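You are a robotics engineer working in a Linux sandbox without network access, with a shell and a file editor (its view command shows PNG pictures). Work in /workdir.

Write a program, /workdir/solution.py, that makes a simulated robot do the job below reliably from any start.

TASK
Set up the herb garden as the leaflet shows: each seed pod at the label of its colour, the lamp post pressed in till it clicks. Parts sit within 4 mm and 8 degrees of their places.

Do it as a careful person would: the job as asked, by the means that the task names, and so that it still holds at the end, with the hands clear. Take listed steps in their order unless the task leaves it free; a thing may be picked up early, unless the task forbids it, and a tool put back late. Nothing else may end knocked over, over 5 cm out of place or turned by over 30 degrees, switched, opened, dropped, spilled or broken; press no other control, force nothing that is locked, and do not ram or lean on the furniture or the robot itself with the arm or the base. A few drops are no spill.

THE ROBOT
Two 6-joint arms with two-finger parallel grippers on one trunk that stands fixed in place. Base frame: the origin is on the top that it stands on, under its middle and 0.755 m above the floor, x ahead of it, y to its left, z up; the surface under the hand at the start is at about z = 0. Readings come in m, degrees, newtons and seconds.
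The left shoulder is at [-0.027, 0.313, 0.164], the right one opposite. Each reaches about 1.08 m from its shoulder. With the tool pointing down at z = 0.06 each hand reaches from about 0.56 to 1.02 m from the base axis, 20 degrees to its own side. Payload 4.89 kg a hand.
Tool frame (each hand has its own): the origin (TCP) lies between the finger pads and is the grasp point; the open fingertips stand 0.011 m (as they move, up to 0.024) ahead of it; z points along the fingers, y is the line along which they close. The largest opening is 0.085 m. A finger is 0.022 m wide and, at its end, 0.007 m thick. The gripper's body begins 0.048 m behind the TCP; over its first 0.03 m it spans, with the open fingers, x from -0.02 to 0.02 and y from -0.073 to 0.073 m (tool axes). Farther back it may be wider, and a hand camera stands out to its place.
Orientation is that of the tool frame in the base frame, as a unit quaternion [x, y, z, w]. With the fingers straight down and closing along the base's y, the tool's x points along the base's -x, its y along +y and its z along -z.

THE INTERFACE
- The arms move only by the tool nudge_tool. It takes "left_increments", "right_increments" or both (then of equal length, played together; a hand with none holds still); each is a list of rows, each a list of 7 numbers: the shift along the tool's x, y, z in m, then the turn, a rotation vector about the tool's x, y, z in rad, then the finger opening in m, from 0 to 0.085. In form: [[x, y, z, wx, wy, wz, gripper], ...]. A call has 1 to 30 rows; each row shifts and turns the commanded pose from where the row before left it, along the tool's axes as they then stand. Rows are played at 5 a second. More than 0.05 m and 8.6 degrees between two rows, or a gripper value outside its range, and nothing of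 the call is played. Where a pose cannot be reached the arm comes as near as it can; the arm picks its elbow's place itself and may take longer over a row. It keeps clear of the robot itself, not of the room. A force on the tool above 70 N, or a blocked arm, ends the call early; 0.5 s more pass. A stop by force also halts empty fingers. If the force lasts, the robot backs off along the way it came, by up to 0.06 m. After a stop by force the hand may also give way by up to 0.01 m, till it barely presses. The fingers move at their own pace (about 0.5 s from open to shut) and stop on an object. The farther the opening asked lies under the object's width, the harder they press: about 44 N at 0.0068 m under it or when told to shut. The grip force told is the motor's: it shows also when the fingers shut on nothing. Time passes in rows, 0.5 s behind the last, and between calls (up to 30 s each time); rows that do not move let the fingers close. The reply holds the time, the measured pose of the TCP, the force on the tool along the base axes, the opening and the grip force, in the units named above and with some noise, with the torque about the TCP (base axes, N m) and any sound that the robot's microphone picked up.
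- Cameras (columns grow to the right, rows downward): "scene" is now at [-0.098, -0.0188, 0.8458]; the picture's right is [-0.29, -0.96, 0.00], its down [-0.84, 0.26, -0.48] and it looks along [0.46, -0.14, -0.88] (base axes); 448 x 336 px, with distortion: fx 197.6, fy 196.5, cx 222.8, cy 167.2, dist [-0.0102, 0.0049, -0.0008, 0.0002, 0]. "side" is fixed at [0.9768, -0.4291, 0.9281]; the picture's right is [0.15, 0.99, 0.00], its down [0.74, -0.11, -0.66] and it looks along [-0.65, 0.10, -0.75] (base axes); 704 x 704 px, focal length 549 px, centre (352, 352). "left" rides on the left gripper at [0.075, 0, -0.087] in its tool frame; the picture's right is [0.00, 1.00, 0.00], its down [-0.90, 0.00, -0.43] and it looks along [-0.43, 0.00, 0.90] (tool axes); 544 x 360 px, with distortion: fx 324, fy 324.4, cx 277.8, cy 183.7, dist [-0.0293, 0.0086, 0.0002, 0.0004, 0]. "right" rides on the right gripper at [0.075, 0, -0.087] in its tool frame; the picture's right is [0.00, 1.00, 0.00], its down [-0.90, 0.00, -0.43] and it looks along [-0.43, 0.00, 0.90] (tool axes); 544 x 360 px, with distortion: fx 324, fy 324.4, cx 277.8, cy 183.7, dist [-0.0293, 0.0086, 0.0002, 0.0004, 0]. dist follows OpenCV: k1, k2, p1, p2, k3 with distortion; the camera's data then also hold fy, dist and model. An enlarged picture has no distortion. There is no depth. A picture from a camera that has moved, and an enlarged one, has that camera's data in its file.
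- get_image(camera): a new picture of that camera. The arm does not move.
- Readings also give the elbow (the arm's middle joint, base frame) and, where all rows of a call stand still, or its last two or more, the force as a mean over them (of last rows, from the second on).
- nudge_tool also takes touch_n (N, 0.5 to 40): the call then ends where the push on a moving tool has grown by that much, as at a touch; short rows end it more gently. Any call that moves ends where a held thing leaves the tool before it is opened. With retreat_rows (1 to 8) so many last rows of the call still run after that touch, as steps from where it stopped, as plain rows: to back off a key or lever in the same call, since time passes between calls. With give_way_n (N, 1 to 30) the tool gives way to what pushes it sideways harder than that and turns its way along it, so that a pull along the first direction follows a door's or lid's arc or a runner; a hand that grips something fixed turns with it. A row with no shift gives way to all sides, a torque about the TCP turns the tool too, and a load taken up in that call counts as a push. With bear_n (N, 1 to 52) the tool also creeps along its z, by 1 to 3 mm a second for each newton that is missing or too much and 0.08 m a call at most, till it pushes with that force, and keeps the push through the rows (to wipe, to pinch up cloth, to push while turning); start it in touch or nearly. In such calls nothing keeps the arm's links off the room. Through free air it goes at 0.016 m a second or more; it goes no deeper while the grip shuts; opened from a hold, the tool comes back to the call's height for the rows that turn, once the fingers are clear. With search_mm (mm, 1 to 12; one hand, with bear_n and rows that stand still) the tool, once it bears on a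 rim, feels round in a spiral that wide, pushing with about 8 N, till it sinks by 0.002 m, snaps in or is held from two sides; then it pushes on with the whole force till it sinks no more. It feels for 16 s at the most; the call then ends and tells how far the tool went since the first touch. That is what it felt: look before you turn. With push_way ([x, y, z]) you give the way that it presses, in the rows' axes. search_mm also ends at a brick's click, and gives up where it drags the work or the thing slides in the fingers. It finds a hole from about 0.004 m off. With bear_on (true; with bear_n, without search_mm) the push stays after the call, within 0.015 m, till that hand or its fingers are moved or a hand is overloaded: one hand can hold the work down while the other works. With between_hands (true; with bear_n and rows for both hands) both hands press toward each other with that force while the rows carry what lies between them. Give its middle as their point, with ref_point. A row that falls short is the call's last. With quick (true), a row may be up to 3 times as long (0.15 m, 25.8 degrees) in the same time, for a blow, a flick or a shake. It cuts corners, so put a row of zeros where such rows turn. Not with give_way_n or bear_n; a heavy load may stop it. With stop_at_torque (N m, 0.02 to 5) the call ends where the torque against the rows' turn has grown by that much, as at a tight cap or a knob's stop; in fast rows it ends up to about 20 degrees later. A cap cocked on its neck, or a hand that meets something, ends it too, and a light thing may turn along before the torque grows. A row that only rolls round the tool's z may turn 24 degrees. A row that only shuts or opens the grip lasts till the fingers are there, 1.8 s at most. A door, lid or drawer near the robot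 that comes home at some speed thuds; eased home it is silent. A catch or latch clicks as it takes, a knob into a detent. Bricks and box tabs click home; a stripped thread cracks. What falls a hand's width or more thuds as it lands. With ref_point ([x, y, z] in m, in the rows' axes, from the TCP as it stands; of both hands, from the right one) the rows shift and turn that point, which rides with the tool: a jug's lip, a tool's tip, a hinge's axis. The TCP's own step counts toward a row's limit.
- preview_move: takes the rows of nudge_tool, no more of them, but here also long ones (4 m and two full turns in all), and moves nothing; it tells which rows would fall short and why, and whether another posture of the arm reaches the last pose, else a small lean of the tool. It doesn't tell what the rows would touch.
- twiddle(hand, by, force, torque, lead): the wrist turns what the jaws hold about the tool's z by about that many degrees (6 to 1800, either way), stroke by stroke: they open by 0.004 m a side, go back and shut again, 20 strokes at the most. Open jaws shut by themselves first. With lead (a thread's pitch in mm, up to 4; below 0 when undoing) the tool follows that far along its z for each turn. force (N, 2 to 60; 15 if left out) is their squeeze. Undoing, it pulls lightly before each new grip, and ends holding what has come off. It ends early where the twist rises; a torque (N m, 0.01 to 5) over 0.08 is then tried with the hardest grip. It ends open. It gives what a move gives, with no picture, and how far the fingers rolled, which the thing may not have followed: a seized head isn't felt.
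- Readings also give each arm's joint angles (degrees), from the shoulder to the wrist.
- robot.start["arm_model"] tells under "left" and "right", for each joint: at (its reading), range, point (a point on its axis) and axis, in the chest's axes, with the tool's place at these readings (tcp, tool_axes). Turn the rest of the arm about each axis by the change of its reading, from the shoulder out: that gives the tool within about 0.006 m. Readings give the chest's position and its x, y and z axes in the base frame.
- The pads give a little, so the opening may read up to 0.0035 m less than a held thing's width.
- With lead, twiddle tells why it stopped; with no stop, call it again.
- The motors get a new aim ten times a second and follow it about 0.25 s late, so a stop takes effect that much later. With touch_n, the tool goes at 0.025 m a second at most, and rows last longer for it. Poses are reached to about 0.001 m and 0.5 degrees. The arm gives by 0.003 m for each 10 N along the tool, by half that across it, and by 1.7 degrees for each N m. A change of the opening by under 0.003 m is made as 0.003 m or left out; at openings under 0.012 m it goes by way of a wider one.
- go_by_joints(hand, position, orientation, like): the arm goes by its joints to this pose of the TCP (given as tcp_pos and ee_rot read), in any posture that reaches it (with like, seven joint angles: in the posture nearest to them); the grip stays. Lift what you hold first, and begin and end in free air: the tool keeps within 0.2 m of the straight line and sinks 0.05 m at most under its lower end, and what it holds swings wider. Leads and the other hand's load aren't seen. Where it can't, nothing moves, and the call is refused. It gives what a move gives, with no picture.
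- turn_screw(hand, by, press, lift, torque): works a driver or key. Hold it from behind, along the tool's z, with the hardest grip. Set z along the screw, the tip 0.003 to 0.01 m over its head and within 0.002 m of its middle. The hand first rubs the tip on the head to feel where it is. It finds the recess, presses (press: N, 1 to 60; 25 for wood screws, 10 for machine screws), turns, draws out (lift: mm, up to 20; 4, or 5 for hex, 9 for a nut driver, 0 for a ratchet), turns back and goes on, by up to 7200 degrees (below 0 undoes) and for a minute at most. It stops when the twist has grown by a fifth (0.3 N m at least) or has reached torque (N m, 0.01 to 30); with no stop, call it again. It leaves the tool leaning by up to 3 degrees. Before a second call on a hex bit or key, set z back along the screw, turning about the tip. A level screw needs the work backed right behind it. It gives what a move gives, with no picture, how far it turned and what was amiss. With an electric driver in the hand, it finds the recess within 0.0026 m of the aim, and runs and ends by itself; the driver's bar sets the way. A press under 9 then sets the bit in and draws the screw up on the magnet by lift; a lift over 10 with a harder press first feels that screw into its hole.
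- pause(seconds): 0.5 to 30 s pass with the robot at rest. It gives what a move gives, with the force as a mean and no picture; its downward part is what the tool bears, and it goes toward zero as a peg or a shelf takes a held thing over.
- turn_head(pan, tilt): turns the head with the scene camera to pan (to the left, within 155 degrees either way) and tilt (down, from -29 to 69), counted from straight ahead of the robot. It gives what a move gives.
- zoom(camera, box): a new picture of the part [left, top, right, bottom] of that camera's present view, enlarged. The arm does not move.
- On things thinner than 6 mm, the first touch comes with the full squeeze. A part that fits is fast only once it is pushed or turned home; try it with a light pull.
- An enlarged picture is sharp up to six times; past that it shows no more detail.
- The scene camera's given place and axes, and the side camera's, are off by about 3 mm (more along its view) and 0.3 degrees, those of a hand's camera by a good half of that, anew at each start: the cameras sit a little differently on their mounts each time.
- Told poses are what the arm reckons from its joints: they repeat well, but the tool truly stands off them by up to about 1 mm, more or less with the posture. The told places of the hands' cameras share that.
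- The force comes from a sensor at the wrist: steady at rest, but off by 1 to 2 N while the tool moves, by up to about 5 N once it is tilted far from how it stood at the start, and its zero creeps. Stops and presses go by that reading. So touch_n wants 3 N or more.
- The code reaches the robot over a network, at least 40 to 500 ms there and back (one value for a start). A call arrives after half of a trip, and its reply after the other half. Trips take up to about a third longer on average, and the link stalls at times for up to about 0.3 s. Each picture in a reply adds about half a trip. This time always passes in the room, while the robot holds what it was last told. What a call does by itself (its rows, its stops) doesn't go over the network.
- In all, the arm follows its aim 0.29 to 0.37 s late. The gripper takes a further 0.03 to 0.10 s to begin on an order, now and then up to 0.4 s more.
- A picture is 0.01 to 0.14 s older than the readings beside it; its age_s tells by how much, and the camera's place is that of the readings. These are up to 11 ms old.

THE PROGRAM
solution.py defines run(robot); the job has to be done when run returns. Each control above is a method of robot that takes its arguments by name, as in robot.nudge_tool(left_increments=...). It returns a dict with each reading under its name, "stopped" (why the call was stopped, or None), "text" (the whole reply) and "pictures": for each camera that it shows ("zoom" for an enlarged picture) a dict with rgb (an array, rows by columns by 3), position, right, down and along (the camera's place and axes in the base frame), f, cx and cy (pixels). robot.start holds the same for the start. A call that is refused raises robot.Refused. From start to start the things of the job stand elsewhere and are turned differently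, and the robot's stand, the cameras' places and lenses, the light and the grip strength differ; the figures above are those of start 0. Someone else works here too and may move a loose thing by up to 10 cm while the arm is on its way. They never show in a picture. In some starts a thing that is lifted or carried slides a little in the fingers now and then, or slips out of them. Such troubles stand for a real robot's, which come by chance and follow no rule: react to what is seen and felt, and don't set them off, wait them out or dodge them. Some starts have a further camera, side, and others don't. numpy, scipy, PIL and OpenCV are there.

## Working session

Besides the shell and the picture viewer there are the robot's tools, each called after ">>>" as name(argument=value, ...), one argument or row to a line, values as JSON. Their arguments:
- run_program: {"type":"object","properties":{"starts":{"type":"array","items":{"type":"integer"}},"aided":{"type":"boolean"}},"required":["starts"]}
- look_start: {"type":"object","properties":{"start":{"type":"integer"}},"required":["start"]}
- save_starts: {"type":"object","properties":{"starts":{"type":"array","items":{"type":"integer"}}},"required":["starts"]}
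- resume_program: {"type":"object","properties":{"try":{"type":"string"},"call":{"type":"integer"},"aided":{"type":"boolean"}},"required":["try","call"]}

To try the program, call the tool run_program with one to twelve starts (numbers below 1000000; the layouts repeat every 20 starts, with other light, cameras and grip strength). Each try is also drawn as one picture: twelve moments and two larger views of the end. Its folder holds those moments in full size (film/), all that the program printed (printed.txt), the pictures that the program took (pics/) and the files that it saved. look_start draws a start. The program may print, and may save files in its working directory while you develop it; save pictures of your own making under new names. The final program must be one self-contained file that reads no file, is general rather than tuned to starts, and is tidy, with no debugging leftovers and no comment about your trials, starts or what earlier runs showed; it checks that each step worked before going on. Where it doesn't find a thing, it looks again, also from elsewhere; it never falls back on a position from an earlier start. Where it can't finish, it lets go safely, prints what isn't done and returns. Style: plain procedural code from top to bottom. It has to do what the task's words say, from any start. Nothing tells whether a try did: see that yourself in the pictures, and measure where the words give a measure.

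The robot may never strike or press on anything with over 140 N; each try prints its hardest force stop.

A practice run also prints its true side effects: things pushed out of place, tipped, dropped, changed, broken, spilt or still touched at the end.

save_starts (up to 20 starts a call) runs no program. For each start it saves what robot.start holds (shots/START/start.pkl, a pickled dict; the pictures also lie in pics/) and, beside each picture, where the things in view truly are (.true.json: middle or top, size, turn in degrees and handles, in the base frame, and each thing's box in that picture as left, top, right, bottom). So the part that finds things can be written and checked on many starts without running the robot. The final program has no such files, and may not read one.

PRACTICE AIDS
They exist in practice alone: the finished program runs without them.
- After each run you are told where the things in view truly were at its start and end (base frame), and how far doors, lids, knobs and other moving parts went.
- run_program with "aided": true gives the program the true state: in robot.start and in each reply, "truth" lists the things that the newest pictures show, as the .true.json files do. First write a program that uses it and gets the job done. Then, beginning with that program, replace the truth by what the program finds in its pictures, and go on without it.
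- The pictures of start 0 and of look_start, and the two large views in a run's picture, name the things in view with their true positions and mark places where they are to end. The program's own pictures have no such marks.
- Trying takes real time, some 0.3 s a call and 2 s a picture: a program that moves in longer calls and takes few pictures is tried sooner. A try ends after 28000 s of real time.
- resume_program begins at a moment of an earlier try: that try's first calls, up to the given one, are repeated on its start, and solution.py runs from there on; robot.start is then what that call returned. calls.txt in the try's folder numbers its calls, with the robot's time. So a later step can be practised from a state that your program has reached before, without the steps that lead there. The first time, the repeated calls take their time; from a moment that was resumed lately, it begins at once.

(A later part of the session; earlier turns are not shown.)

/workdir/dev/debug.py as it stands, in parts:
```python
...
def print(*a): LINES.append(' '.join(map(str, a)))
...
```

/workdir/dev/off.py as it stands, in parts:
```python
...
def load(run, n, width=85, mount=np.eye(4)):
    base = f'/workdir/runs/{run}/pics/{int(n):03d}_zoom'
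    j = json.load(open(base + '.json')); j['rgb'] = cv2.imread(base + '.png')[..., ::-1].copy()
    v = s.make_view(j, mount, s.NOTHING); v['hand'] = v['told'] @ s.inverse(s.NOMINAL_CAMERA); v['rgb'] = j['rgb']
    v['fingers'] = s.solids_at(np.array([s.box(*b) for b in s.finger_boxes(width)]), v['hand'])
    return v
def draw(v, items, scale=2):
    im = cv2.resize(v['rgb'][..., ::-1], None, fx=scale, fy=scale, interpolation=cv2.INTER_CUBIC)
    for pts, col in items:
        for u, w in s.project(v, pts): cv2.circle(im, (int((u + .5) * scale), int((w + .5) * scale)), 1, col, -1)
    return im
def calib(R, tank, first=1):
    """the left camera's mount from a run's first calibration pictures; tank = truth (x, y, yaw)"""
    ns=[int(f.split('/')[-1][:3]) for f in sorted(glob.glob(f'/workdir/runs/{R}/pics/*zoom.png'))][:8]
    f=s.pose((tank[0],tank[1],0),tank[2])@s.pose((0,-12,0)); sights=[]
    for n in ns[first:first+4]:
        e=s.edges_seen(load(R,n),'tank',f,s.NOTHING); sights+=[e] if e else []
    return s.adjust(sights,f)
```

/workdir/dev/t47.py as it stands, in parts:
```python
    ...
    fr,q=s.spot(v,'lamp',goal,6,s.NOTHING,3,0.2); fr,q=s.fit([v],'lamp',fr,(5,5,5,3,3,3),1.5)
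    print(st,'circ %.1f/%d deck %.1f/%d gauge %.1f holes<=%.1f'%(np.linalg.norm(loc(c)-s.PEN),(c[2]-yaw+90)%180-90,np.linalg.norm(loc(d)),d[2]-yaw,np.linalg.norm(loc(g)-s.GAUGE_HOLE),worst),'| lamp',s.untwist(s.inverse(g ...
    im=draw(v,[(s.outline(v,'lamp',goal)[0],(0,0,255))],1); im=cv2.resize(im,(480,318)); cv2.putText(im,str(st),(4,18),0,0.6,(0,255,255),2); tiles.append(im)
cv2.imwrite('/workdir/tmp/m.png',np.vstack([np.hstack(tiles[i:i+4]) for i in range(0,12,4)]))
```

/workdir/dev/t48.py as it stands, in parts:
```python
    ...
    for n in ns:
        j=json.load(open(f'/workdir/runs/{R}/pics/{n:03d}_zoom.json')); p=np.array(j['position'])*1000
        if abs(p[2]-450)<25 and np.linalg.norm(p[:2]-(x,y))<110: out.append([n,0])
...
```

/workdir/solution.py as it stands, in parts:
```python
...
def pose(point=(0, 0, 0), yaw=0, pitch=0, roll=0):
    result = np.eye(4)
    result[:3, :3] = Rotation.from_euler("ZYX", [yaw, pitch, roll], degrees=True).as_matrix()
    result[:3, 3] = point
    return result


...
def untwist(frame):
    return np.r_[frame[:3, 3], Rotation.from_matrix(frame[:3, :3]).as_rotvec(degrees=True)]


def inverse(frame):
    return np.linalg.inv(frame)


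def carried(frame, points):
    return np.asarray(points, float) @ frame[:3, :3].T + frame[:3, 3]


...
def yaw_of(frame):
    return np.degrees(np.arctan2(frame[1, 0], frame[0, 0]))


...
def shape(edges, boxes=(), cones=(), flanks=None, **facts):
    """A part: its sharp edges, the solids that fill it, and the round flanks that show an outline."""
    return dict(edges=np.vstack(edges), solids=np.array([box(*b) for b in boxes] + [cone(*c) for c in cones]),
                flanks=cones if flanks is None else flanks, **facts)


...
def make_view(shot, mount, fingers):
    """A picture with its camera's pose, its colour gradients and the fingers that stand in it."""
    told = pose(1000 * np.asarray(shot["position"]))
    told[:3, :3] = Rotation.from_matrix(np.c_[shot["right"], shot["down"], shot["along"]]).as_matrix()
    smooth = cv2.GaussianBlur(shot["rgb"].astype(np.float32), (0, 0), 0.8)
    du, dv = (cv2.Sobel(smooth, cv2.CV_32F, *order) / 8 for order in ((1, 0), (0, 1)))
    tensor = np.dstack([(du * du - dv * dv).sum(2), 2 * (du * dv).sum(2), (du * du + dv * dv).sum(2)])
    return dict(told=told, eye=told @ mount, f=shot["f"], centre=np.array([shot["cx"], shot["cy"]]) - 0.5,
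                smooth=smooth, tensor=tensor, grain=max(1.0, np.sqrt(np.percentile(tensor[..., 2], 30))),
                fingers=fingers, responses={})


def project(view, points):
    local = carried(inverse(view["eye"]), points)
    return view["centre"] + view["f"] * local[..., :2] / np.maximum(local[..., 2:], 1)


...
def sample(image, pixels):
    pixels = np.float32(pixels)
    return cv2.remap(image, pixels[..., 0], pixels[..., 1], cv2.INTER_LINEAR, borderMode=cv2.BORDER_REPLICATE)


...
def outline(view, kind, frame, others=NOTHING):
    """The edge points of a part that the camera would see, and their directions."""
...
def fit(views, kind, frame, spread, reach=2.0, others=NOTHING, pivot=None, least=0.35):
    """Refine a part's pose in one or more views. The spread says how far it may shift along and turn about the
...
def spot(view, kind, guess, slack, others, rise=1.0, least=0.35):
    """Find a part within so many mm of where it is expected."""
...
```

>>> run_program(
  starts=[160,162,163,165,167,169,171,173,174,175,176,177],
)

```text
start 160: the program ran to its end; ended at 883 s after 547 calls; force stops 0; side effects: none; picture: runs/038_start160/film.png
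truly, at the start (base frame, m): herb garden tank middle [0.334, -0.156, 0.038], turned -88.0 degrees; water circulator middle [0.25, 0.067, 0.025], turned 0.0 degrees; planting deck middle [0.375, 0.231, 0.019], turned -180.0 degrees; water gauge middle [0.315, 0.067, 0.039], turned -90.0 degrees; net basket middle [0.247, -0.38, 0.03], turned -90.0 degrees; sprouting dome middle [0.247, -0.55, 0.024], turned -90.0 degrees; net basket middle [0.311, -0.38, 0.03], turned -90.0 degrees; sprouting dome middle [0.311, -0.55, 0.024], turned -90.0 degrees; net basket middle [0.375, -0.38, 0.03], turned -90.0 degrees; sprouting dome middle [0.375, -0.55, 0.024], turned -90.0 degrees; net basket middle [0.439, -0.38, 0.03], turned -90.0 degrees; sprouting dome middle [0.439, -0.55, 0.024], turned -90.0 degrees; net basket middle [0.503, -0.38, 0.03], turned -90.0 degrees; sprouting dome middle [0.503, -0.55, 0.024], turned -90.0 degrees; green seed pod middle [0.439, -0.465, 0.034], turned -90.0 degrees; yellow seed pod middle [0.247, -0.465, 0.034], turned -90.0 degrees
truly, at the end (base frame, m): herb garden tank middle [0.334, -0.156, 0.038], turned -88.0 degrees; water circulator middle [0.307, -0.063, 0.027], turned -89.0 degrees; planting deck middle [0.322, -0.157, 0.082], turned -88.0 degrees; water gauge middle [0.312, -0.242, 0.064], turned -97.0 degrees; net basket middle [0.344, -0.268, 0.071], turned -99.0 degrees; sprouting dome middle [0.344, -0.268, 0.102], turned -99.0 degrees; net basket middle [0.341, -0.212, 0.071], turned -62.0 degrees; sprouting dome middle [0.342, -0.212, 0.102], turned -178.0 degrees; net basket middle [0.34, -0.156, 0.071], turned -105.0 degrees; sprouting dome middle [0.341, -0.156, 0.102], turned -172.0 degrees; net basket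 middle [0.339, -0.1, 0.071], turned -133.0 degrees; sprouting dome middle [0.339, -0.1, 0.102], turned -178.0 degrees; net basket middle [0.337, -0.045, 0.071], turned -82.0 degrees; sprouting dome middle [0.338, -0.045, 0.102], turned -128.0 degrees; green seed pod middle [0.337, -0.045, 0.079], turned -79.0 degrees; yellow seed pod middle [0.338, -0.1, 0.079], turned -88.0 degrees
circulator
deck
gauge
basket 1
basket 2
basket 3
basket 4
basket 5
pod 1
pod 2
pod 3
pod 4
pod 5
dome 1
dome 2
dome 3
dome 4
dome 5
  it slipped out
post
lamp
The herb garden is set up.

start 162: the program ran to its end; ended at 965 s after 535 calls; force stops 0; side effects: none; picture: runs/038_start162/film.png
truly, at the start (base frame, m): herb garden tank middle [0.351, -0.148, 0.038], turned -86.0 degrees; water circulator middle [0.25, 0.067, 0.025], turned 0.0 degrees; planting deck middle [0.375, 0.231, 0.019], turned -180.0 degrees; water gauge middle [0.315, 0.067, 0.039], turned -90.0 degrees; net basket middle [0.247, -0.38, 0.03], turned -90.0 degrees; sprouting dome middle [0.247, -0.55, 0.024], turned -90.0 degrees; net basket middle [0.311, -0.38, 0.03], turned -90.0 degrees; sprouting dome middle [0.311, -0.55, 0.024], turned -90.0 degrees; net basket middle [0.375, -0.38, 0.03], turned -90.0 degrees; sprouting dome middle [0.375, -0.55, 0.024], turned -90.0 degrees; net basket middle [0.439, -0.38, 0.03], turned -90.0 degrees; sprouting dome middle [0.439, -0.55, 0.024], turned -90.0 degrees; net basket middle [0.503, -0.38, 0.03], turned -90.0 degrees; sprouting dome middle [0.503, -0.55, 0.024], turned -90.0 degrees; green seed pod middle [0.439, -0.465, 0.034], turned -90.0 degrees; yellow seed pod middle [0.247, -0.465, 0.034], turned -90.0 degrees
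truly, at the end (base frame, m): herb garden tank middle [0.351, -0.148, 0.038], turned -86.0 degrees; water circulator middle [0.321, -0.055, 0.027], turned -86.0 degrees; planting deck middle [0.339, -0.148, 0.082], turned -86.0 degrees; water gauge middle [0.331, -0.233, 0.064], turned -94.0 degrees; net basket middle [0.364, -0.26, 0.071], turned -104.0 degrees; sprouting dome middle [0.364, -0.26, 0.102], turned -161.0 degrees; net basket middle [0.361, -0.203, 0.071], turned -83.0 degrees; sprouting dome middle [0.361, -0.203, 0.102], turned -176.0 degrees; net basket middle [0.357, -0.146, 0.071], turned -103.0 degrees; sprouting dome middle [0.357, -0.146, 0.102], turned -176.0 degrees; net basket middle [0.352, -0.091, 0.071], turned -108.0 degrees; sprouting dome middle [0.353, -0.091, 0.102], turned 174.0 degrees; net basket middle [0.35, -0.035, 0.071], turned -86.0 degrees; sprouting dome middle [0.35, -0.035, 0.102], turned -131.0 degrees; green seed pod middle [0.35, -0.036, 0.079], turned -86.0 degrees; yellow seed pod middle [0.352, -0.091, 0.079], turned -86.0 degrees
circulator
deck
gauge
basket 1
basket 2
basket 3
basket 4
basket 5
pod 1
pod 2
pod 3
pod 4
pod 5
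dome 1
dome 2
dome 3
dome 4
dome 5
post
lamp
The herb garden is set up.

start 163: the program ran to its end; ended at 996 s after 555 calls; force stops 0; side effects: none; picture: runs/038_start163/film.png
truly, at the start (base frame, m): herb garden tank middle [0.33, -0.142, 0.038], turned -88.0 degrees; water circulator middle [0.244, 0.079, 0.025], turned 3.0 degrees; planting deck middle [0.36, 0.25, 0.019], turned -177.0 degrees; water gauge middle [0.353, 0.059, 0.039], turned 104.0 degrees; net basket middle [0.247, -0.38, 0.03], turned -90.0 degrees; sprouting dome middle [0.247, -0.55, 0.024], turned -90.0 degrees; net basket middle [0.313, -0.411, 0.03], turned 73.0 degrees; sprouting dome middle [0.311, -0.55, 0.024], turned -90.0 degrees; net basket middle [0.375, -0.38, 0.03], turned -90.0 degrees; sprouting dome middle [0.375, -0.55, 0.024], turned -90.0 degrees; net basket middle [0.439, -0.38, 0.03], turned -90.0 degrees; sprouting dome middle [0.439, -0.55, 0.024], turned -90.0 degrees; net basket middle [0.503, -0.38, 0.03], turned -90.0 degrees; sprouting dome middle [0.503, -0.55, 0.024], turned -90.0 degrees; green seed pod middle [0.439, -0.465, 0.034], turned -90.0 degrees; yellow seed pod middle [0.247, -0.465, 0.034], turned -90.0 degrees
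truly, at the end (base frame, m): herb garden tank middle [0.33, -0.142, 0.038], turned -88.0 degrees; water circulator middle [0.304, -0.047, 0.027], turned -89.0 degrees; planting deck middle [0.318, -0.142, 0.082], turned -88.0 degrees; water gauge middle [0.307, -0.226, 0.064], turned 59.0 degrees; net basket middle [0.338, -0.253, 0.071], turned -105.0 degrees; sprouting dome middle [0.339, -0.253, 0.102], turned -178.0 degrees; net basket middle [0.337, -0.197, 0.071], turned 78.0 degrees; sprouting dome middle [0.337, -0.197, 0.102], turned -171.0 degrees; net basket middle [0.336, -0.142, 0.071], turned -106.0 degrees; sprouting dome middle [0.337, -0.142, 0.102], turned -178.0 degrees; net basket middle [0.335, -0.085, 0.071], turned -105.0 degrees; sprouting dome middle [0.335, -0.084, 0.102], turned -178.0 degrees; net basket middle [0.333, -0.03, 0.071], turned -89.0 degrees; sprouting dome middle [0.333, -0.031, 0.102], turned -133.0 degrees; green seed pod middle [0.333, -0.03, 0.079], turned -92.0 degrees; yellow seed pod middle [0.335, -0.085, 0.079], turned -90.0 degrees
circulator
deck
gauge
basket 1
basket 2
basket 3
basket 4
basket 5
pod 1
pod 2
pod 3
pod 4
pod 5
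dome 1
dome 2
  it slipped out
dome 3
dome 4
dome 5
post
lamp
The herb garden is set up.

start 165: the program ran to its end; ended at 924 s after 541 calls; force stops 0; side effects: none; picture: runs/038_start165/film.png
truly, at the start (base frame, m): herb garden tank middle [0.343, -0.154, 0.038], turned -89.0 degrees; water circulator middle [0.25, 0.067, 0.025], turned 0.0 degrees; planting deck middle [0.375, 0.231, 0.019], turned -180.0 degrees; water gauge middle [0.325, 0.047, 0.039], turned 31.0 degrees; net basket middle [0.247, -0.38, 0.03], turned -90.0 degrees; sprouting dome middle [0.247, -0.55, 0.024], turned -90.0 degrees; net basket middle [0.311, -0.38, 0.03], turned -90.0 degrees; sprouting dome middle [0.311, -0.55, 0.024], turned -90.0 degrees; net basket middle [0.375, -0.38, 0.03], turned -90.0 degrees; sprouting dome middle [0.375, -0.55, 0.024], turned -90.0 degrees; net basket middle [0.439, -0.38, 0.03], turned -90.0 degrees; sprouting dome middle [0.439, -0.55, 0.024], turned -90.0 degrees; net basket middle [0.503, -0.38, 0.03], turned -90.0 degrees; sprouting dome middle [0.503, -0.55, 0.024], turned -90.0 degrees; green seed pod middle [0.439, -0.465, 0.034], turned -90.0 degrees; yellow seed pod middle [0.247, -0.465, 0.034], turned -90.0 degrees
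truly, at the end (base frame, m): herb garden tank middle [0.343, -0.151, 0.038], turned -89.0 degrees; water circulator middle [0.318, -0.055, 0.027], turned -89.0 degrees; planting deck middle [0.331, -0.151, 0.082], turned -89.0 degrees; water gauge middle [0.319, -0.236, 0.064], turned -24.0 degrees; net basket middle [0.352, -0.263, 0.071], turned -120.0 degrees; sprouting dome middle [0.352, -0.263, 0.102], turned -164.0 degrees; net basket middle [0.35, -0.206, 0.071], turned -44.0 degrees; sprouting dome middle [0.35, -0.206, 0.102], turned -179.0 degrees; net basket middle [0.349, -0.151, 0.071], turned -107.0 degrees; sprouting dome middle [0.349, -0.151, 0.102], turned -179.0 degrees; net basket middle [0.349, -0.095, 0.071], turned -134.0 degrees; sprouting dome middle [0.349, -0.095, 0.102], turned -179.0 degrees; net basket middle [0.347, -0.039, 0.071], turned -92.0 degrees; sprouting dome middle [0.347, -0.039, 0.102], turned -134.0 degrees; green seed pod middle [0.346, -0.039, 0.079], turned -92.0 degrees; yellow seed pod middle [0.348, -0.095, 0.079], turned -89.0 degrees
circulator
deck
gauge
basket 1
basket 2
basket 3
basket 4
basket 5
pod 1
pod 2
pod 3
pod 4
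pod 5
dome 1
dome 2
dome 3
dome 4
dome 5
post
lamp
The herb garden is set up.

start 167: the program ran to its end; ended at 1040 s after 549 calls; force stops 0; side effects: none; picture: runs/038_start167/film.png
truly, at the start (base frame, m): herb garden tank middle [0.29, -0.154, 0.038], turned 26.0 degrees; water circulator middle [0.25, 0.067, 0.025], turned 0.0 degrees; planting deck middle [0.375, 0.231, 0.019], turned -180.0 degrees; water gauge middle [0.315, 0.067, 0.039], turned -90.0 degrees; net basket middle [0.247, -0.38, 0.03], turned -90.0 degrees; sprouting dome middle [0.247, -0.55, 0.024], turned -90.0 degrees; net basket middle [0.311, -0.409, 0.03], turned -50.0 degrees; sprouting dome middle [0.311, -0.55, 0.024], turned -90.0 degrees; net basket middle [0.375, -0.38, 0.03], turned -90.0 degrees; sprouting dome middle [0.375, -0.55, 0.024], turned -90.0 degrees; net basket middle [0.439, -0.38, 0.03], turned -90.0 degrees; sprouting dome middle [0.439, -0.55, 0.024], turned -90.0 degrees; net basket middle [0.503, -0.38, 0.03], turned -90.0 degrees; sprouting dome middle [0.503, -0.55, 0.024], turned -90.0 degrees; green seed pod middle [0.439, -0.465, 0.034], turned -90.0 degrees; yellow seed pod middle [0.247, -0.465, 0.034], turned -90.0 degrees
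truly, at the end (base frame, m): herb garden tank middle [0.29, -0.154, 0.038], turned 26.0 degrees; water circulator middle [0.215, -0.218, 0.027], turned -154.0 degrees; planting deck middle [0.295, -0.166, 0.082], turned 26.0 degrees; water gauge middle [0.376, -0.141, 0.064], turned -79.0 degrees; net basket middle [0.389, -0.1, 0.071], turned -62.0 degrees; sprouting dome middle [0.388, -0.1, 0.102], turned -64.0 degrees; net basket middle [0.336, -0.125, 0.071], turned -50.0 degrees; sprouting dome middle [0.336, -0.125, 0.102], turned -63.0 degrees; net basket middle [0.286, -0.15, 0.071], turned -93.0 degrees; sprouting dome middle [0.239, -0.175, 0.102], turned -63.0 degrees; net basket middle [0.238, -0.175, 0.071], turned -93.0 degrees; sprouting dome middle [0.286, -0.15, 0.102], turned -63.0 degrees; net basket middle [0.186, -0.2, 0.071], turned -95.0 degrees; sprouting dome middle [0.186, -0.2, 0.102], turned -93.0 degrees; green seed pod middle [0.185, -0.2, 0.079], turned -95.0 degrees; yellow seed pod middle [0.238, -0.175, 0.079], turned -91.0 degrees
circulator
deck
gauge
basket 1
basket 2
basket 3
basket 4
basket 5
pod 1
pod 2
pod 3
pod 4
pod 5
dome 1
dome 2
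dome 3
dome 4
dome 5
post
lamp
The herb garden is set up.

start 169: the program ran to its end; ended at 1151 s after 572 calls; force stops 0; side effects: none; picture: runs/038_start169/film.png
truly, at the start (base frame, m): herb garden tank middle [0.354, -0.118, 0.038], turned -175.0 degrees; water circulator middle [0.25, 0.067, 0.025], turned 0.0 degrees; planting deck middle [0.375, 0.231, 0.019], turned -180.0 degrees; water gauge middle [0.352, 0.052, 0.039], turned 105.0 degrees; net basket middle [0.247, -0.38, 0.03], turned -90.0 degrees; sprouting dome middle [0.247, -0.55, 0.024], turned -90.0 degrees; net basket middle [0.346, -0.4, 0.03], turned -147.0 degrees; sprouting dome middle [0.311, -0.55, 0.024], turned -90.0 degrees; net basket middle [0.334, -0.311, 0.024], turned -127.0 degrees; sprouting dome middle [0.375, -0.55, 0.024], turned -90.0 degrees; net basket middle [0.439, -0.38, 0.03], turned -90.0 degrees; sprouting dome middle [0.439, -0.55, 0.024], turned -90.0 degrees; net basket middle [0.503, -0.38, 0.03], turned -90.0 degrees; sprouting dome middle [0.503, -0.55, 0.024], turned -90.0 degrees; green seed pod middle [0.439, -0.465, 0.034], turned -90.0 degrees; yellow seed pod middle [0.247, -0.465, 0.034], turned -90.0 degrees
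truly, at the end (base frame, m): herb garden tank middle [0.354, -0.118, 0.038], turned -175.0 degrees; water circulator middle [0.447, -0.085, 0.027], turned 5.0 degrees; planting deck middle [0.353, -0.105, 0.082], turned -175.0 degrees; water gauge middle [0.269, -0.099, 0.064], turned 110.0 degrees; net basket middle [0.299, -0.128, 0.071], turned -86.0 degrees; sprouting dome middle [0.243, -0.132, 0.102], turned -85.0 degrees; net basket middle [0.354, -0.123, 0.071], turned -140.0 degrees; sprouting dome middle [0.299, -0.128, 0.102], turned -90.0 degrees; net basket middle [0.243, -0.132, 0.071], turned -123.0 degrees; sprouting dome middle [0.412, -0.119, 0.102], turned -85.0 degrees; net basket middle [0.412, -0.119, 0.071], turned -85.0 degrees; sprouting dome middle [0.355, -0.122, 0.102], turned -85.0 degrees; net basket middle [0.466, -0.114, 0.071], turned -85.0 degrees; sprouting dome middle [0.466, -0.114, 0.102], turned -85.0 degrees; green seed pod middle [0.466, -0.114, 0.079], turned -85.0 degrees; yellow seed pod middle [0.411, -0.119, 0.079], turned -87.0 degrees
circulator
deck
gauge
basket 1
basket 2
basket 3
basket 4
basket 5
pod 1
pod 2
pod 3
pod 4
pod 5
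dome 1
dome 2
dome 3
dome 4
dome 5
post
lamp
  it slipped out
The herb garden is set up.

start 171: the program ran to its end; ended at 904 s after 539 calls; force stops 0; side effects: none; picture: runs/038_start171/film.png
truly, at the start (base frame, m): herb garden tank middle [0.329, -0.134, 0.038], turned 27.0 degrees; water circulator middle [0.236, 0.086, 0.025], turned -2.0 degrees; planting deck middle [0.367, 0.245, 0.019], turned 178.0 degrees; water gauge middle [0.356, 0.064, 0.039], turned 154.0 degrees; net basket middle [0.247, -0.38, 0.03], turned -90.0 degrees; sprouting dome middle [0.247, -0.55, 0.024], turned -90.0 degrees; net basket middle [0.311, -0.38, 0.03], turned -90.0 degrees; sprouting dome middle [0.311, -0.55, 0.024], turned -90.0 degrees; net basket middle [0.375, -0.38, 0.03], turned -90.0 degrees; sprouting dome middle [0.375, -0.55, 0.024], turned -90.0 degrees; net basket middle [0.439, -0.38, 0.03], turned -90.0 degrees; sprouting dome middle [0.439, -0.55, 0.024], turned -90.0 degrees; net basket middle [0.503, -0.38, 0.03], turned -90.0 degrees; sprouting dome middle [0.503, -0.55, 0.024], turned -90.0 degrees; green seed pod middle [0.439, -0.465, 0.034], turned -90.0 degrees; yellow seed pod middle [0.247, -0.465, 0.034], turned -90.0 degrees
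truly, at the end (base frame, m): herb garden tank middle [0.329, -0.134, 0.038], turned 27.0 degrees; water circulator middle [0.255, -0.198, 0.027], turned -153.0 degrees; planting deck middle [0.335, -0.145, 0.082], turned 27.0 degrees; water gauge middle [0.415, -0.119, 0.064], turned 162.0 degrees; net basket middle [0.428, -0.079, 0.071], turned -63.0 degrees; sprouting dome middle [0.377, -0.104, 0.102], turned -63.0 degrees; net basket middle [0.377, -0.104, 0.071], turned -94.0 degrees; sprouting dome middle [0.428, -0.079, 0.102], turned -64.0 degrees; net basket middle [0.326, -0.128, 0.071], turned -93.0 degrees; sprouting dome middle [0.276, -0.153, 0.102], turned -63.0 degrees; net basket middle [0.276, -0.153, 0.071], turned -93.0 degrees; sprouting dome middle [0.326, -0.128, 0.102], turned -78.0 degrees; net basket middle [0.227, -0.178, 0.071], turned -94.0 degrees; sprouting dome middle [0.227, -0.178, 0.102], turned -94.0 degrees; green seed pod middle [0.228, -0.179, 0.079], turned -94.0 degrees; yellow seed pod middle [0.277, -0.154, 0.079], turned -94.0 degrees
circulator
deck
gauge
basket 1
basket 2
basket 3
basket 4
basket 5
pod 1
pod 2
pod 3
pod 4
pod 5
dome 1
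dome 2
dome 3
dome 4
dome 5
post
lamp
The herb garden is set up.

start 173: the program ran to its end; ended at 936 s after 538 calls; force stops 0; side effects: none; picture: runs/038_start173/film.png
truly, at the start (base frame, m): herb garden tank middle [0.354, -0.127, 0.038], turned 19.0 degrees; water circulator middle [0.25, 0.067, 0.025], turned 0.0 degrees; planting deck middle [0.375, 0.231, 0.019], turned -180.0 degrees; water gauge middle [0.315, 0.067, 0.039], turned -90.0 degrees; net basket middle [0.247, -0.38, 0.03], turned -90.0 degrees; sprouting dome middle [0.247, -0.55, 0.024], turned -90.0 degrees; net basket middle [0.312, -0.37, 0.03], turned -86.0 degrees; sprouting dome middle [0.311, -0.55, 0.024], turned -90.0 degrees; net basket middle [0.375, -0.38, 0.03], turned -90.0 degrees; sprouting dome middle [0.375, -0.55, 0.024], turned -90.0 degrees; net basket middle [0.439, -0.38, 0.03], turned -90.0 degrees; sprouting dome middle [0.439, -0.55, 0.024], turned -90.0 degrees; net basket middle [0.503, -0.38, 0.03], turned -90.0 degrees; sprouting dome middle [0.503, -0.55, 0.024], turned -90.0 degrees; green seed pod middle [0.439, -0.465, 0.034], turned -90.0 degrees; yellow seed pod middle [0.247, -0.465, 0.034], turned -90.0 degrees
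truly, at the end (base frame, m): herb garden tank middle [0.354, -0.127, 0.038], turned 19.0 degrees; planting deck middle [0.358, -0.139, 0.082], turned 19.0 degrees; water gauge middle [0.442, -0.124, 0.064], turned -88.0 degrees; net basket middle [0.458, -0.087, 0.071], turned -71.0 degrees; sprouting dome middle [0.458, -0.086, 0.102], turned -86.0 degrees; net basket middle [0.405, -0.105, 0.071], turned -81.0 degrees; sprouting dome middle [0.405, -0.105, 0.102], turned -71.0 degrees; net basket middle [0.353, -0.123, 0.071], turned -86.0 degrees; sprouting dome middle [0.353, -0.122, 0.102], turned -71.0 degrees; net basket middle [0.299, -0.14, 0.071], turned -86.0 degrees; sprouting dome middle [0.299, -0.14, 0.102], turned -84.0 degrees; net basket middle [0.246, -0.158, 0.071], turned -86.0 degrees; sprouting dome middle [0.246, -0.157, 0.102], turned -86.0 degrees; green seed pod middle [0.245, -0.157, 0.079], turned -82.0 degrees; yellow seed pod middle [0.298, -0.141, 0.079], turned -86.0 degrees; red seed pod middle [0.352, -0.122, 0.079], turned -86.0 degrees
circulator
deck
gauge
basket 1
basket 2
basket 3
basket 4
basket 5
pod 1
pod 2
pod 3
pod 4
pod 5
dome 1
dome 2
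dome 3
dome 4
dome 5
post
lamp
The herb garden is set up.

start 174: the program ran to its end; ended at 922 s after 523 calls; force stops 0; side effects: none; picture: runs/038_start174/film.png
truly, at the start (base frame, m): herb garden tank middle [0.348, -0.156, 0.038], turned -92.0 degrees; water circulator middle [0.25, 0.067, 0.025], turned 0.0 degrees; planting deck middle [0.375, 0.231, 0.019], turned -180.0 degrees; water gauge middle [0.315, 0.067, 0.039], turned -90.0 degrees; net basket middle [0.247, -0.38, 0.03], turned -90.0 degrees; sprouting dome middle [0.247, -0.55, 0.024], turned -90.0 degrees; net basket middle [0.311, -0.38, 0.03], turned -90.0 degrees; sprouting dome middle [0.311, -0.55, 0.024], turned -90.0 degrees; net basket middle [0.375, -0.38, 0.03], turned -90.0 degrees; sprouting dome middle [0.375, -0.55, 0.024], turned -90.0 degrees; net basket middle [0.439, -0.38, 0.03], turned -90.0 degrees; sprouting dome middle [0.439, -0.55, 0.024], turned -90.0 degrees; net basket middle [0.503, -0.38, 0.03], turned -90.0 degrees; sprouting dome middle [0.503, -0.55, 0.024], turned -90.0 degrees; green seed pod middle [0.439, -0.465, 0.034], turned -90.0 degrees; yellow seed pod middle [0.247, -0.465, 0.034], turned -90.0 degrees
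truly, at the end (base frame, m): herb garden tank middle [0.348, -0.156, 0.038], turned -92.0 degrees; water circulator middle [0.328, -0.06, 0.027], turned -93.0 degrees; planting deck middle [0.335, -0.155, 0.082], turned -92.0 degrees; water gauge middle [0.319, -0.238, 0.064], turned -92.0 degrees; net basket middle [0.35, -0.269, 0.071], turned -120.0 degrees; sprouting dome middle [0.351, -0.212, 0.102], turned 178.0 degrees; net basket middle [0.351, -0.212, 0.071], turned -47.0 degrees; sprouting dome middle [0.35, -0.269, 0.102], turned -2.0 degrees; net basket middle [0.353, -0.156, 0.071], turned -47.0 degrees; sprouting dome middle [0.354, -0.156, 0.102], turned -2.0 degrees; net basket middle [0.355, -0.1, 0.071], turned -66.0 degrees; sprouting dome middle [0.355, -0.1, 0.102], turned -2.0 degrees; net basket middle [0.359, -0.043, 0.071], turned -91.0 degrees; sprouting dome middle [0.359, -0.043, 0.102], turned -62.0 degrees; green seed pod middle [0.358, -0.044, 0.079], turned -93.0 degrees; yellow seed pod middle [0.355, -0.1, 0.079], turned -94.0 degrees
circulator
deck
gauge
basket 1
basket 2
basket 3
basket 4
basket 5
pod 1
pod 2
pod 3
pod 4
pod 5
dome 1
dome 2
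dome 3
dome 4
dome 5
post
lamp
The herb garden is set up.

start 175: the program ran to its end; ended at 1016 s after 585 calls; force stops 0; side effects: none; picture: runs/038_start175/film.png
truly, at the start (base frame, m): herb garden tank middle [0.293, -0.138, 0.038], turned -149.0 degrees; water circulator middle [0.2, 0.067, 0.025], turned 0.0 degrees; planting deck middle [0.325, 0.231, 0.019], turned -180.0 degrees; water gauge middle [0.265, 0.067, 0.039], turned -90.0 degrees; net basket middle [0.197, -0.38, 0.03], turned -90.0 degrees; sprouting dome middle [0.197, -0.55, 0.024], turned -90.0 degrees; net basket middle [0.251, -0.394, 0.03], turned 87.0 degrees; sprouting dome middle [0.261, -0.55, 0.024], turned -90.0 degrees; net basket middle [0.325, -0.38, 0.03], turned -90.0 degrees; sprouting dome middle [0.325, -0.55, 0.024], turned -90.0 degrees; net basket middle [0.389, -0.38, 0.03], turned -90.0 degrees; sprouting dome middle [0.389, -0.55, 0.024], turned -90.0 degrees; net basket middle [0.453, -0.38, 0.03], turned -90.0 degrees; sprouting dome middle [0.453, -0.55, 0.024], turned -90.0 degrees; green seed pod middle [0.389, -0.465, 0.034], turned -90.0 degrees; yellow seed pod middle [0.197, -0.465, 0.034], turned -90.0 degrees
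truly, at the end (base frame, m): herb garden tank middle [0.292, -0.138, 0.038], turned -148.0 degrees; water circulator middle [0.36, -0.068, 0.027], turned -148.0 degrees; planting deck middle [0.286, -0.127, 0.082], turned -149.0 degrees; water gauge middle [0.207, -0.16, 0.064], turned -138.0 degrees; net basket middle [0.2, -0.201, 0.071], turned -77.0 degrees; sprouting dome middle [0.2, -0.201, 0.102], turned -59.0 degrees; net basket middle [0.248, -0.171, 0.071], turned 88.0 degrees; sprouting dome middle [0.248, -0.17, 0.102], turned -58.0 degrees; net basket middle [0.295, -0.143, 0.071], turned -86.0 degrees; sprouting dome middle [0.295, -0.143, 0.102], turned -59.0 degrees; net basket middle [0.343, -0.113, 0.071], turned -88.0 degrees; sprouting dome middle [0.343, -0.112, 0.102], turned -58.0 degrees; net basket middle [0.391, -0.084, 0.071], turned -89.0 degrees; sprouting dome middle [0.391, -0.083, 0.102], turned -89.0 degrees; green seed pod middle [0.39, -0.083, 0.079], turned -88.0 degrees; yellow seed pod middle [0.343, -0.113, 0.079], turned -88.0 degrees
circulator
deck
gauge
basket 1
basket 2
basket 3
basket 4
basket 5
pod 1
pod 2
pod 3
pod 4
pod 5
dome 1
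dome 2
dome 3
dome 4
dome 5
post
lamp
The herb garden is set up.

start 176: the program ran to its end; ended at 881 s after 525 calls; force stops 0; side effects: none; picture: runs/038_start176/film.png
truly, at the start (base frame, m): herb garden tank middle [0.333, -0.16, 0.038], turned -92.0 degrees; water circulator middle [0.25, 0.067, 0.025], turned 0.0 degrees; planting deck middle [0.375, 0.231, 0.019], turned -180.0 degrees; water gauge middle [0.315, 0.067, 0.039], turned -90.0 degrees; net basket middle [0.247, -0.38, 0.03], turned -90.0 degrees; sprouting dome middle [0.247, -0.55, 0.024], turned -90.0 degrees; net basket middle [0.311, -0.38, 0.03], turned -90.0 degrees; sprouting dome middle [0.311, -0.55, 0.024], turned -90.0 degrees; net basket middle [0.375, -0.38, 0.03], turned -90.0 degrees; sprouting dome middle [0.375, -0.55, 0.024], turned -90.0 degrees; net basket middle [0.439, -0.38, 0.03], turned -90.0 degrees; sprouting dome middle [0.439, -0.55, 0.024], turned -90.0 degrees; net basket middle [0.503, -0.38, 0.03], turned -90.0 degrees; sprouting dome middle [0.503, -0.55, 0.024], turned -90.0 degrees; green seed pod middle [0.439, -0.465, 0.034], turned -90.0 degrees; yellow seed pod middle [0.247, -0.465, 0.034], turned -90.0 degrees
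truly, at the end (base frame, m): herb garden tank middle [0.333, -0.16, 0.038], turned -92.0 degrees; water circulator middle [0.312, -0.065, 0.027], turned -92.0 degrees; planting deck middle [0.32, -0.159, 0.082], turned -92.0 degrees; water gauge middle [0.305, -0.243, 0.064], turned -97.0 degrees; net basket middle [0.336, -0.272, 0.071], turned -93.0 degrees; sprouting dome middle [0.336, -0.272, 0.102], turned 178.0 degrees; net basket middle [0.336, -0.215, 0.071], turned -47.0 degrees; sprouting dome middle [0.336, -0.214, 0.102], turned -2.0 degrees; net basket middle [0.337, -0.16, 0.071], turned -48.0 degrees; sprouting dome middle [0.338, -0.16, 0.102], turned -2.0 degrees; net basket middle [0.34, -0.104, 0.071], turned -47.0 degrees; sprouting dome middle [0.34, -0.104, 0.102], turned -2.0 degrees; net basket middle [0.342, -0.048, 0.071], turned -92.0 degrees; sprouting dome middle [0.343, -0.047, 0.102], turned -41.0 degrees; green seed pod middle [0.342, -0.048, 0.079], turned -92.0 degrees; yellow seed pod middle [0.34, -0.104, 0.079], turned -92.0 degrees
circulator
deck
gauge
basket 1
basket 2
basket 3
basket 4
basket 5
pod 1
pod 2
pod 3
pod 4
pod 5
dome 1
dome 2
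dome 3
dome 4
dome 5
post
lamp
The herb garden is set up.

start 177: the program ran to its end; ended at 1092 s after 570 calls; force stops 0; side effects: none; picture: runs/038_start177/film.png
truly, at the start (base frame, m): herb garden tank middle [0.353, -0.179, 0.038], turned -159.0 degrees; water circulator middle [0.238, 0.073, 0.025], turned -2.0 degrees; planting deck middle [0.368, 0.233, 0.019], turned 178.0 degrees; water gauge middle [0.316, 0.047, 0.039], turned -62.0 degrees; net basket middle [0.247, -0.38, 0.03], turned -90.0 degrees; sprouting dome middle [0.247, -0.55, 0.024], turned -90.0 degrees; net basket middle [0.311, -0.38, 0.03], turned -90.0 degrees; sprouting dome middle [0.311, -0.55, 0.024], turned -90.0 degrees; net basket middle [0.375, -0.38, 0.03], turned -90.0 degrees; sprouting dome middle [0.375, -0.55, 0.024], turned -90.0 degrees; net basket middle [0.439, -0.38, 0.03], turned -90.0 degrees; sprouting dome middle [0.439, -0.55, 0.024], turned -90.0 degrees; net basket middle [0.503, -0.38, 0.03], turned -90.0 degrees; sprouting dome middle [0.503, -0.55, 0.024], turned -90.0 degrees; green seed pod middle [0.439, -0.465, 0.034], turned -90.0 degrees; yellow seed pod middle [0.247, -0.465, 0.034], turned -90.0 degrees
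truly, at the end (base frame, m): herb garden tank middle [0.353, -0.179, 0.038], turned -159.0 degrees; water circulator middle [0.433, -0.123, 0.027], turned 21.0 degrees; planting deck middle [0.349, -0.168, 0.082], turned -159.0 degrees; water gauge middle [0.266, -0.185, 0.064], turned -52.0 degrees; net basket middle [0.251, -0.224, 0.071], turned -69.0 degrees; sprouting dome middle [0.252, -0.224, 0.102], turned -84.0 degrees; net basket middle [0.304, -0.203, 0.071], turned -83.0 degrees; sprouting dome middle [0.304, -0.203, 0.102], turned -69.0 degrees; net basket middle [0.357, -0.185, 0.071], turned -84.0 degrees; sprouting dome middle [0.357, -0.185, 0.102], turned -69.0 degrees; net basket middle [0.408, -0.164, 0.071], turned -84.0 degrees; sprouting dome middle [0.409, -0.163, 0.102], turned -69.0 degrees; net basket middle [0.46, -0.144, 0.071], turned -84.0 degrees; sprouting dome middle [0.461, -0.144, 0.102], turned -84.0 degrees; green seed pod middle [0.459, -0.144, 0.079], turned -83.0 degrees; yellow seed pod middle [0.408, -0.164, 0.079], turned -84.0 degrees
circulator
deck
gauge
basket 1
basket 2
basket 3
basket 4
basket 5
pod 1
pod 2
pod 3
pod 4
pod 5
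dome 1
dome 2
dome 3
dome 4
dome 5
post
lamp
The herb garden is set up.
```

```bash
cd /workdir; cmp solution.py runs/038_start160/solution.py && echo same
python - <<'EOF'
import glob, numpy as np, cv2
tiles=[]
for d in sorted(glob.glob('runs/038_*')):
    a=cv2.imread(glob.glob(d+'/film/00_*.png')[0]); b=cv2.imread(glob.glob(d+'/film/11_*.png')[0])
    ga,gb=(cv2.cvtColor(x,cv2.COLOR_BGR2GRAY) for x in (a,b))
    t=np.dstack([gb,gb,ga])
    h,w=t.shape[:2]
    t=cv2.resize(t[int(.08*h):int(.85*h), int(.14*w):int(.86*w)],(480,320),interpolation=cv2.INTER_CUBIC)
    cv2.putText(t,d[-3:],(4,18),0,0.6,(0,255,255),2); tiles.append(t)
cv2.imwrite('tmp/m0.png',np.vstack([np.hstack(tiles[i:i+4]) for i in range(0,12,4)]))
EOF
cd dev; cat > t49.py <<'EOF'
from off import *
T={160:(334,-156,-88),162:(351,-148,-86),163:(330,-142,-88),165:(343,-151,-89),167:(290,-154,26),169:(354,-118,-175),171:(329,-134,27),173:(354,-127,19),174:(348,-156,-92),175:(292,-138,-148.5),176:(333,-160,-92),177:(353,-179,-159)}
T0=dict(T); T0[165]=(343,-154,-89)
E={160:[(307,-63,-89),(322,-157,-88),(312,-242),[(344,-268),(341,-212),(342,-212),(340,-156),(341,-156),(339,-100),(337,-45),(338,-45),(338,-100)]],
162:[(321,-55,-86),(339,-148,-86),(331,-233),[(364,-260),(361,-203),(357,-146),(352,-91),(353,-91),(350,-35),(350,-36)]],
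163:[(304,-47,-89),(318,-142,-88),(307,-226),[(338,-253),(339,-253),(337,-197),(336,-142),(337,-142),(335,-85),(335,-84),(333,-30),(333,-31)]],
165:[(318,-55,-89),(331,-151,-89),(319,-236),[(352,-263),(350,-206),(349,-151),(349,-95),(347,-39),(346,-39),(348,-95)]],
167:[(215,-218,-154),(295,-166,26),(376,-141),[(389,-100),(388,-100),(336,-125),(286,-150),(239,-175),(238,-175),(186,-200),(185,-200)]],
169:[(447,-85,5),(353,-105,-175),(269,-99),[(299,-128),(243,-132),(354,-123),(412,-119),(355,-122),(466,-114),(411,-119)]],
171:[(255,-198,-153),(335,-145,27),(415,-119),[(428,-79),(377,-104),(326,-128),(276,-153),(227,-178),(228,-179),(277,-154)]],
173:[None,(358,-139,19),(442,-124),[(458,-87),(458,-86),(405,-105),(353,-123),(353,-122),(299,-140),(246,-158),(246,-157),(245,-157),(298,-141),(352,-122)]],
174:[(328,-60,-93),(335,-155,-92),(319,-238),[(350,-269),(351,-212),(353,-156),(354,-156),(355,-100),(359,-43),(358,-44)]],
175:[(360,-68,-148),(286,-127,-149),(207,-160),[(200,-201),(248,-171),(248,-170),(295,-143),(343,-113),(343,-112),(391,-84),(391,-83),(390,-83)]],
176:[(312,-65,-92),(320,-159,-92),(305,-243),[(336,-272),(336,-215),(336,-214),(337,-160),(338,-160),(340,-104),(342,-48),(343,-47)]],
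177:[(433,-123,21),(349,-168,-159),(266,-185),[(251,-224),(252,-224),(304,-203),(357,-185),(408,-164),(409,-163),(460,-144),(461,-144),(459,-144)]]}
lamps,pods=[],[]
for st,(x,y,yaw) in T.items():
    R=f'038_start{st}'; tank=s.pose((x,y,0),yaw)@s.pose((0,-12,0)); loc=lambda p: s.carried(s.inverse(tank),(*p[:2],0))[:2]
    c,d,g,rest=E[st]
    worst=max(min(np.linalg.norm(loc(p)-h) for h in s.HOLES) for p in rest)
    ns=sorted(int(f.split('/')[-1].split('_')[0]) for f in glob.glob(f'/workdir/runs/{R}/pics/*zoom.png'))
    mount,_,miss=calib(R,T0[st])
    out=[]
    for n in ns:
        j=json.load(open(f'/workdir/runs/{R}/pics/{n:03d}_zoom.json')); p=np.array(j['position'])*1000
        if abs(p[2]-450)<25 and np.linalg.norm(p[:2]-(x,y))<110: out.append([n,0])
        if out: out[-1][1]+=1
    v=load(R,ns[-1],85,mount); goal=tank@s.pose((0,74,188))
    fr,q=s.spot(v,'lamp',goal,6,s.NOTHING,3,0.2); fr,q=s.fit([v],'lamp',fr,(5,5,5,3,3,3),1.5)
    if c is None:
        w=load(R,out[1][0],85,mount); cg=tank@s.pose((*s.PEN,8)); cf,cq=s.spot(w,'circulator',cg,6,s.NOTHING,1,0.2)
        print('   circ in picture',out[1][0],s.untwist(s.inverse(cg)@cf),cq); c=(*cf[:2,3],s.yaw_of(cf))
    print(st,'circ %.1f/%d deck %.1f/%d gauge %.1f holes<=%.1f'%(np.linalg.norm(loc(c)-s.PEN),(c[2]-yaw+90)%180-90,np.linalg.norm(loc(d)),d[2]-yaw,np.linalg.norm(loc(g)-s.GAUGE_HOLE),worst),'| lamp',s.untwist(s.inverse(goal)@fr),'q %.2f'%q)
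    print('    ',' '.join(f'{n}:{k}' for n,k in out))
    im=draw(v,[(s.outline(v,'lamp',goal)[0],(0,0,255))],1); im=cv2.resize(im,(400,265)); cv2.putText(im,str(st),(4,18),0,0.6,(0,255,255),2); lamps.append(im)
    v=load(R,out[-7][0]); xs,ys=np.meshgrid(np.arange(-160,160,0.8),np.arange(70,-70,-0.8))
    im=s.sample(v['rgb'],s.project(v,s.carried(tank,np.dstack([xs,ys,0*xs+100]).reshape(-1,3))).reshape(*xs.shape,2))[...,::-1].copy()
    pods.append(im)
tiles=[np.vstack(p) for p in zip(lamps,pods)]
cv2.imwrite('/workdir/tmp/m.png',np.vstack([np.hstack(tiles[i:i+4]) for i in range(0,12,4)]))
EOF
python t49.py
```

```text
same
160 circ 1.1/-1 deck 0.6/0 gauge 1.2 holes<=2.4 | lamp [-0.5  1.1  0.1  2.4 -0.1 -0.2] q 0.91
     25:6 55:5 84:10 129:5 155:5 179:5 203:5 227:6 254:5 279:5 304:5 328:5 351:5 375:6 401:6 427:6 453:6 479:3 493:8 526:12 571:6
162 circ 0.6/0 deck 0.8/0 gauge 0.9 holes<=1.6 | lamp [ 0.8  0.9  0.8  2.8 -0.2 -0. ] q 0.85
     25:6 57:7 101:10 146:5 171:5 195:5 219:5 243:6 270:5 295:5 319:5 344:5 367:5 390:6 416:6 442:6 469:6 495:6 521:12 562:6
163 circ 1.6/-1 deck 0.4/0 gauge 1.1 holes<=2.2 | lamp [-0.2  0.6  0.7  2.5 -0.  -0.5] q 0.86
     24:6 55:7 100:10 145:5 170:5 194:5 218:5 242:6 269:5 294:5 318:5 343:5 366:5 389:6 415:3 429:8 460:6 486:6 512:6 540:12 583:6
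165 circ 1.6/0 deck 0.2/0 gauge 0.6 holes<=1.3 | lamp [ 0.1  1.5  0.9  2.8 -0.2 -1.6] q 0.89
     24:8 62:7 103:10 147:5 172:5 196:5 220:5 244:6 271:5 296:5 320:5 345:5 368:5 391:6 417:6 443:6 469:6 495:6 522:12 565:6
167 circ 0.8/0 deck 1.2/0 gauge 1.3 holes<=2.8 | lamp [-0.5  0.4  0.2  2.1  0.2  0.1] q 0.95
     27:6 59:5 90:10 135:3 145:5 171:5 196:5 220:5 244:6 272:5 297:5 322:5 346:5 370:5 395:6 421:6 447:6 473:6 499:6 527:12 571:8
169 circ 0.9/0 deck 1.0/0 gauge 1.5 holes<=1.8 | lamp [ 1.2 -1.6  1.9  2.9  0.2 -1.1] q 0.96
     24:6 55:5 86:10 131:5 156:3 166:5 191:5 216:3 226:5 250:6 277:5 302:5 326:5 350:5 375:5 399:6 425:6 451:6 477:6 503:6 532:12 572:9 595:8
171 circ 0.6/0 deck 0.6/0 gauge 0.7 holes<=2.1 | lamp [ 1.7  1.2  0.3  2.3  0.2 -0.3] q 0.91
     23:6 53:5 83:10 128:5 154:5 180:5 204:5 229:6 257:5 282:5 306:5 331:5 355:5 380:6 406:6 432:6 458:6 484:3 493:6 522:12 565:6
   circ in picture 54 [ 0.8 -1.1  0.1 -0.  -0.  -2.2] 0.5714285714285714
173 circ 1.4/-2 deck 0.7/0 gauge 0.6 holes<=1.9 | lamp [ 2.  -0.2  0.1  1.8  0.  -1. ] q 0.88
     23:6 54:5 84:10 130:5 156:5 181:5 205:5 230:6 258:5 283:5 307:5 332:5 356:5 380:6 407:3 416:6 442:6 468:6 494:6 522:12 565:6
174 circ 0.7/-1 deck 1.2/0 gauge 1.4 holes<=1.8 | lamp [ 0.1  0.4  0.8  2.5 -0.  -1. ] q 0.93
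     24:6 55:5 84:10 130:5 157:5 181:5 206:5 229:6 256:5 281:5 306:5 330:5 353:5 377:6 403:6 429:6 455:6 481:6 509:12 549:6
175 circ 0.5/0 deck 0.8/0 gauge 0.5 holes<=2.3 | lamp [-0.8 -1.3  0.9  3.  -0.   0.1] q 0.94
     26:6 58:9 117:5 143:10 186:5 209:5 233:3 243:5 266:5 290:6 317:5 342:5 366:5 390:5 413:5 436:6 462:6 488:6 514:6 540:6 568:12 610:6
176 circ 0.8/0 deck 1.2/0 gauge 0.1 holes<=2.3 | lamp [-0.6 -0.1  0.6  2.2 -0.2 -0.4] q 0.89
     25:6 55:5 83:10 128:5 154:5 178:5 202:5 226:6 253:5 278:5 303:5 327:5 350:5 374:6 400:6 426:6 452:6 478:6 506:12 547:6
177 circ 0.5/0 deck 0.4/0 gauge 0.7 holes<=2.1 | lamp [-0.2  0.2  0.5  1.9  0.2  0.5] q 0.98
     23:3 35:3 46:3 57:11 104:6 137:10 179:5 203:5 227:5 250:5 274:6 300:5 325:5 349:5 373:5 396:5 419:6 445:6 471:6 497:6 523:6 551:12 593:6
```

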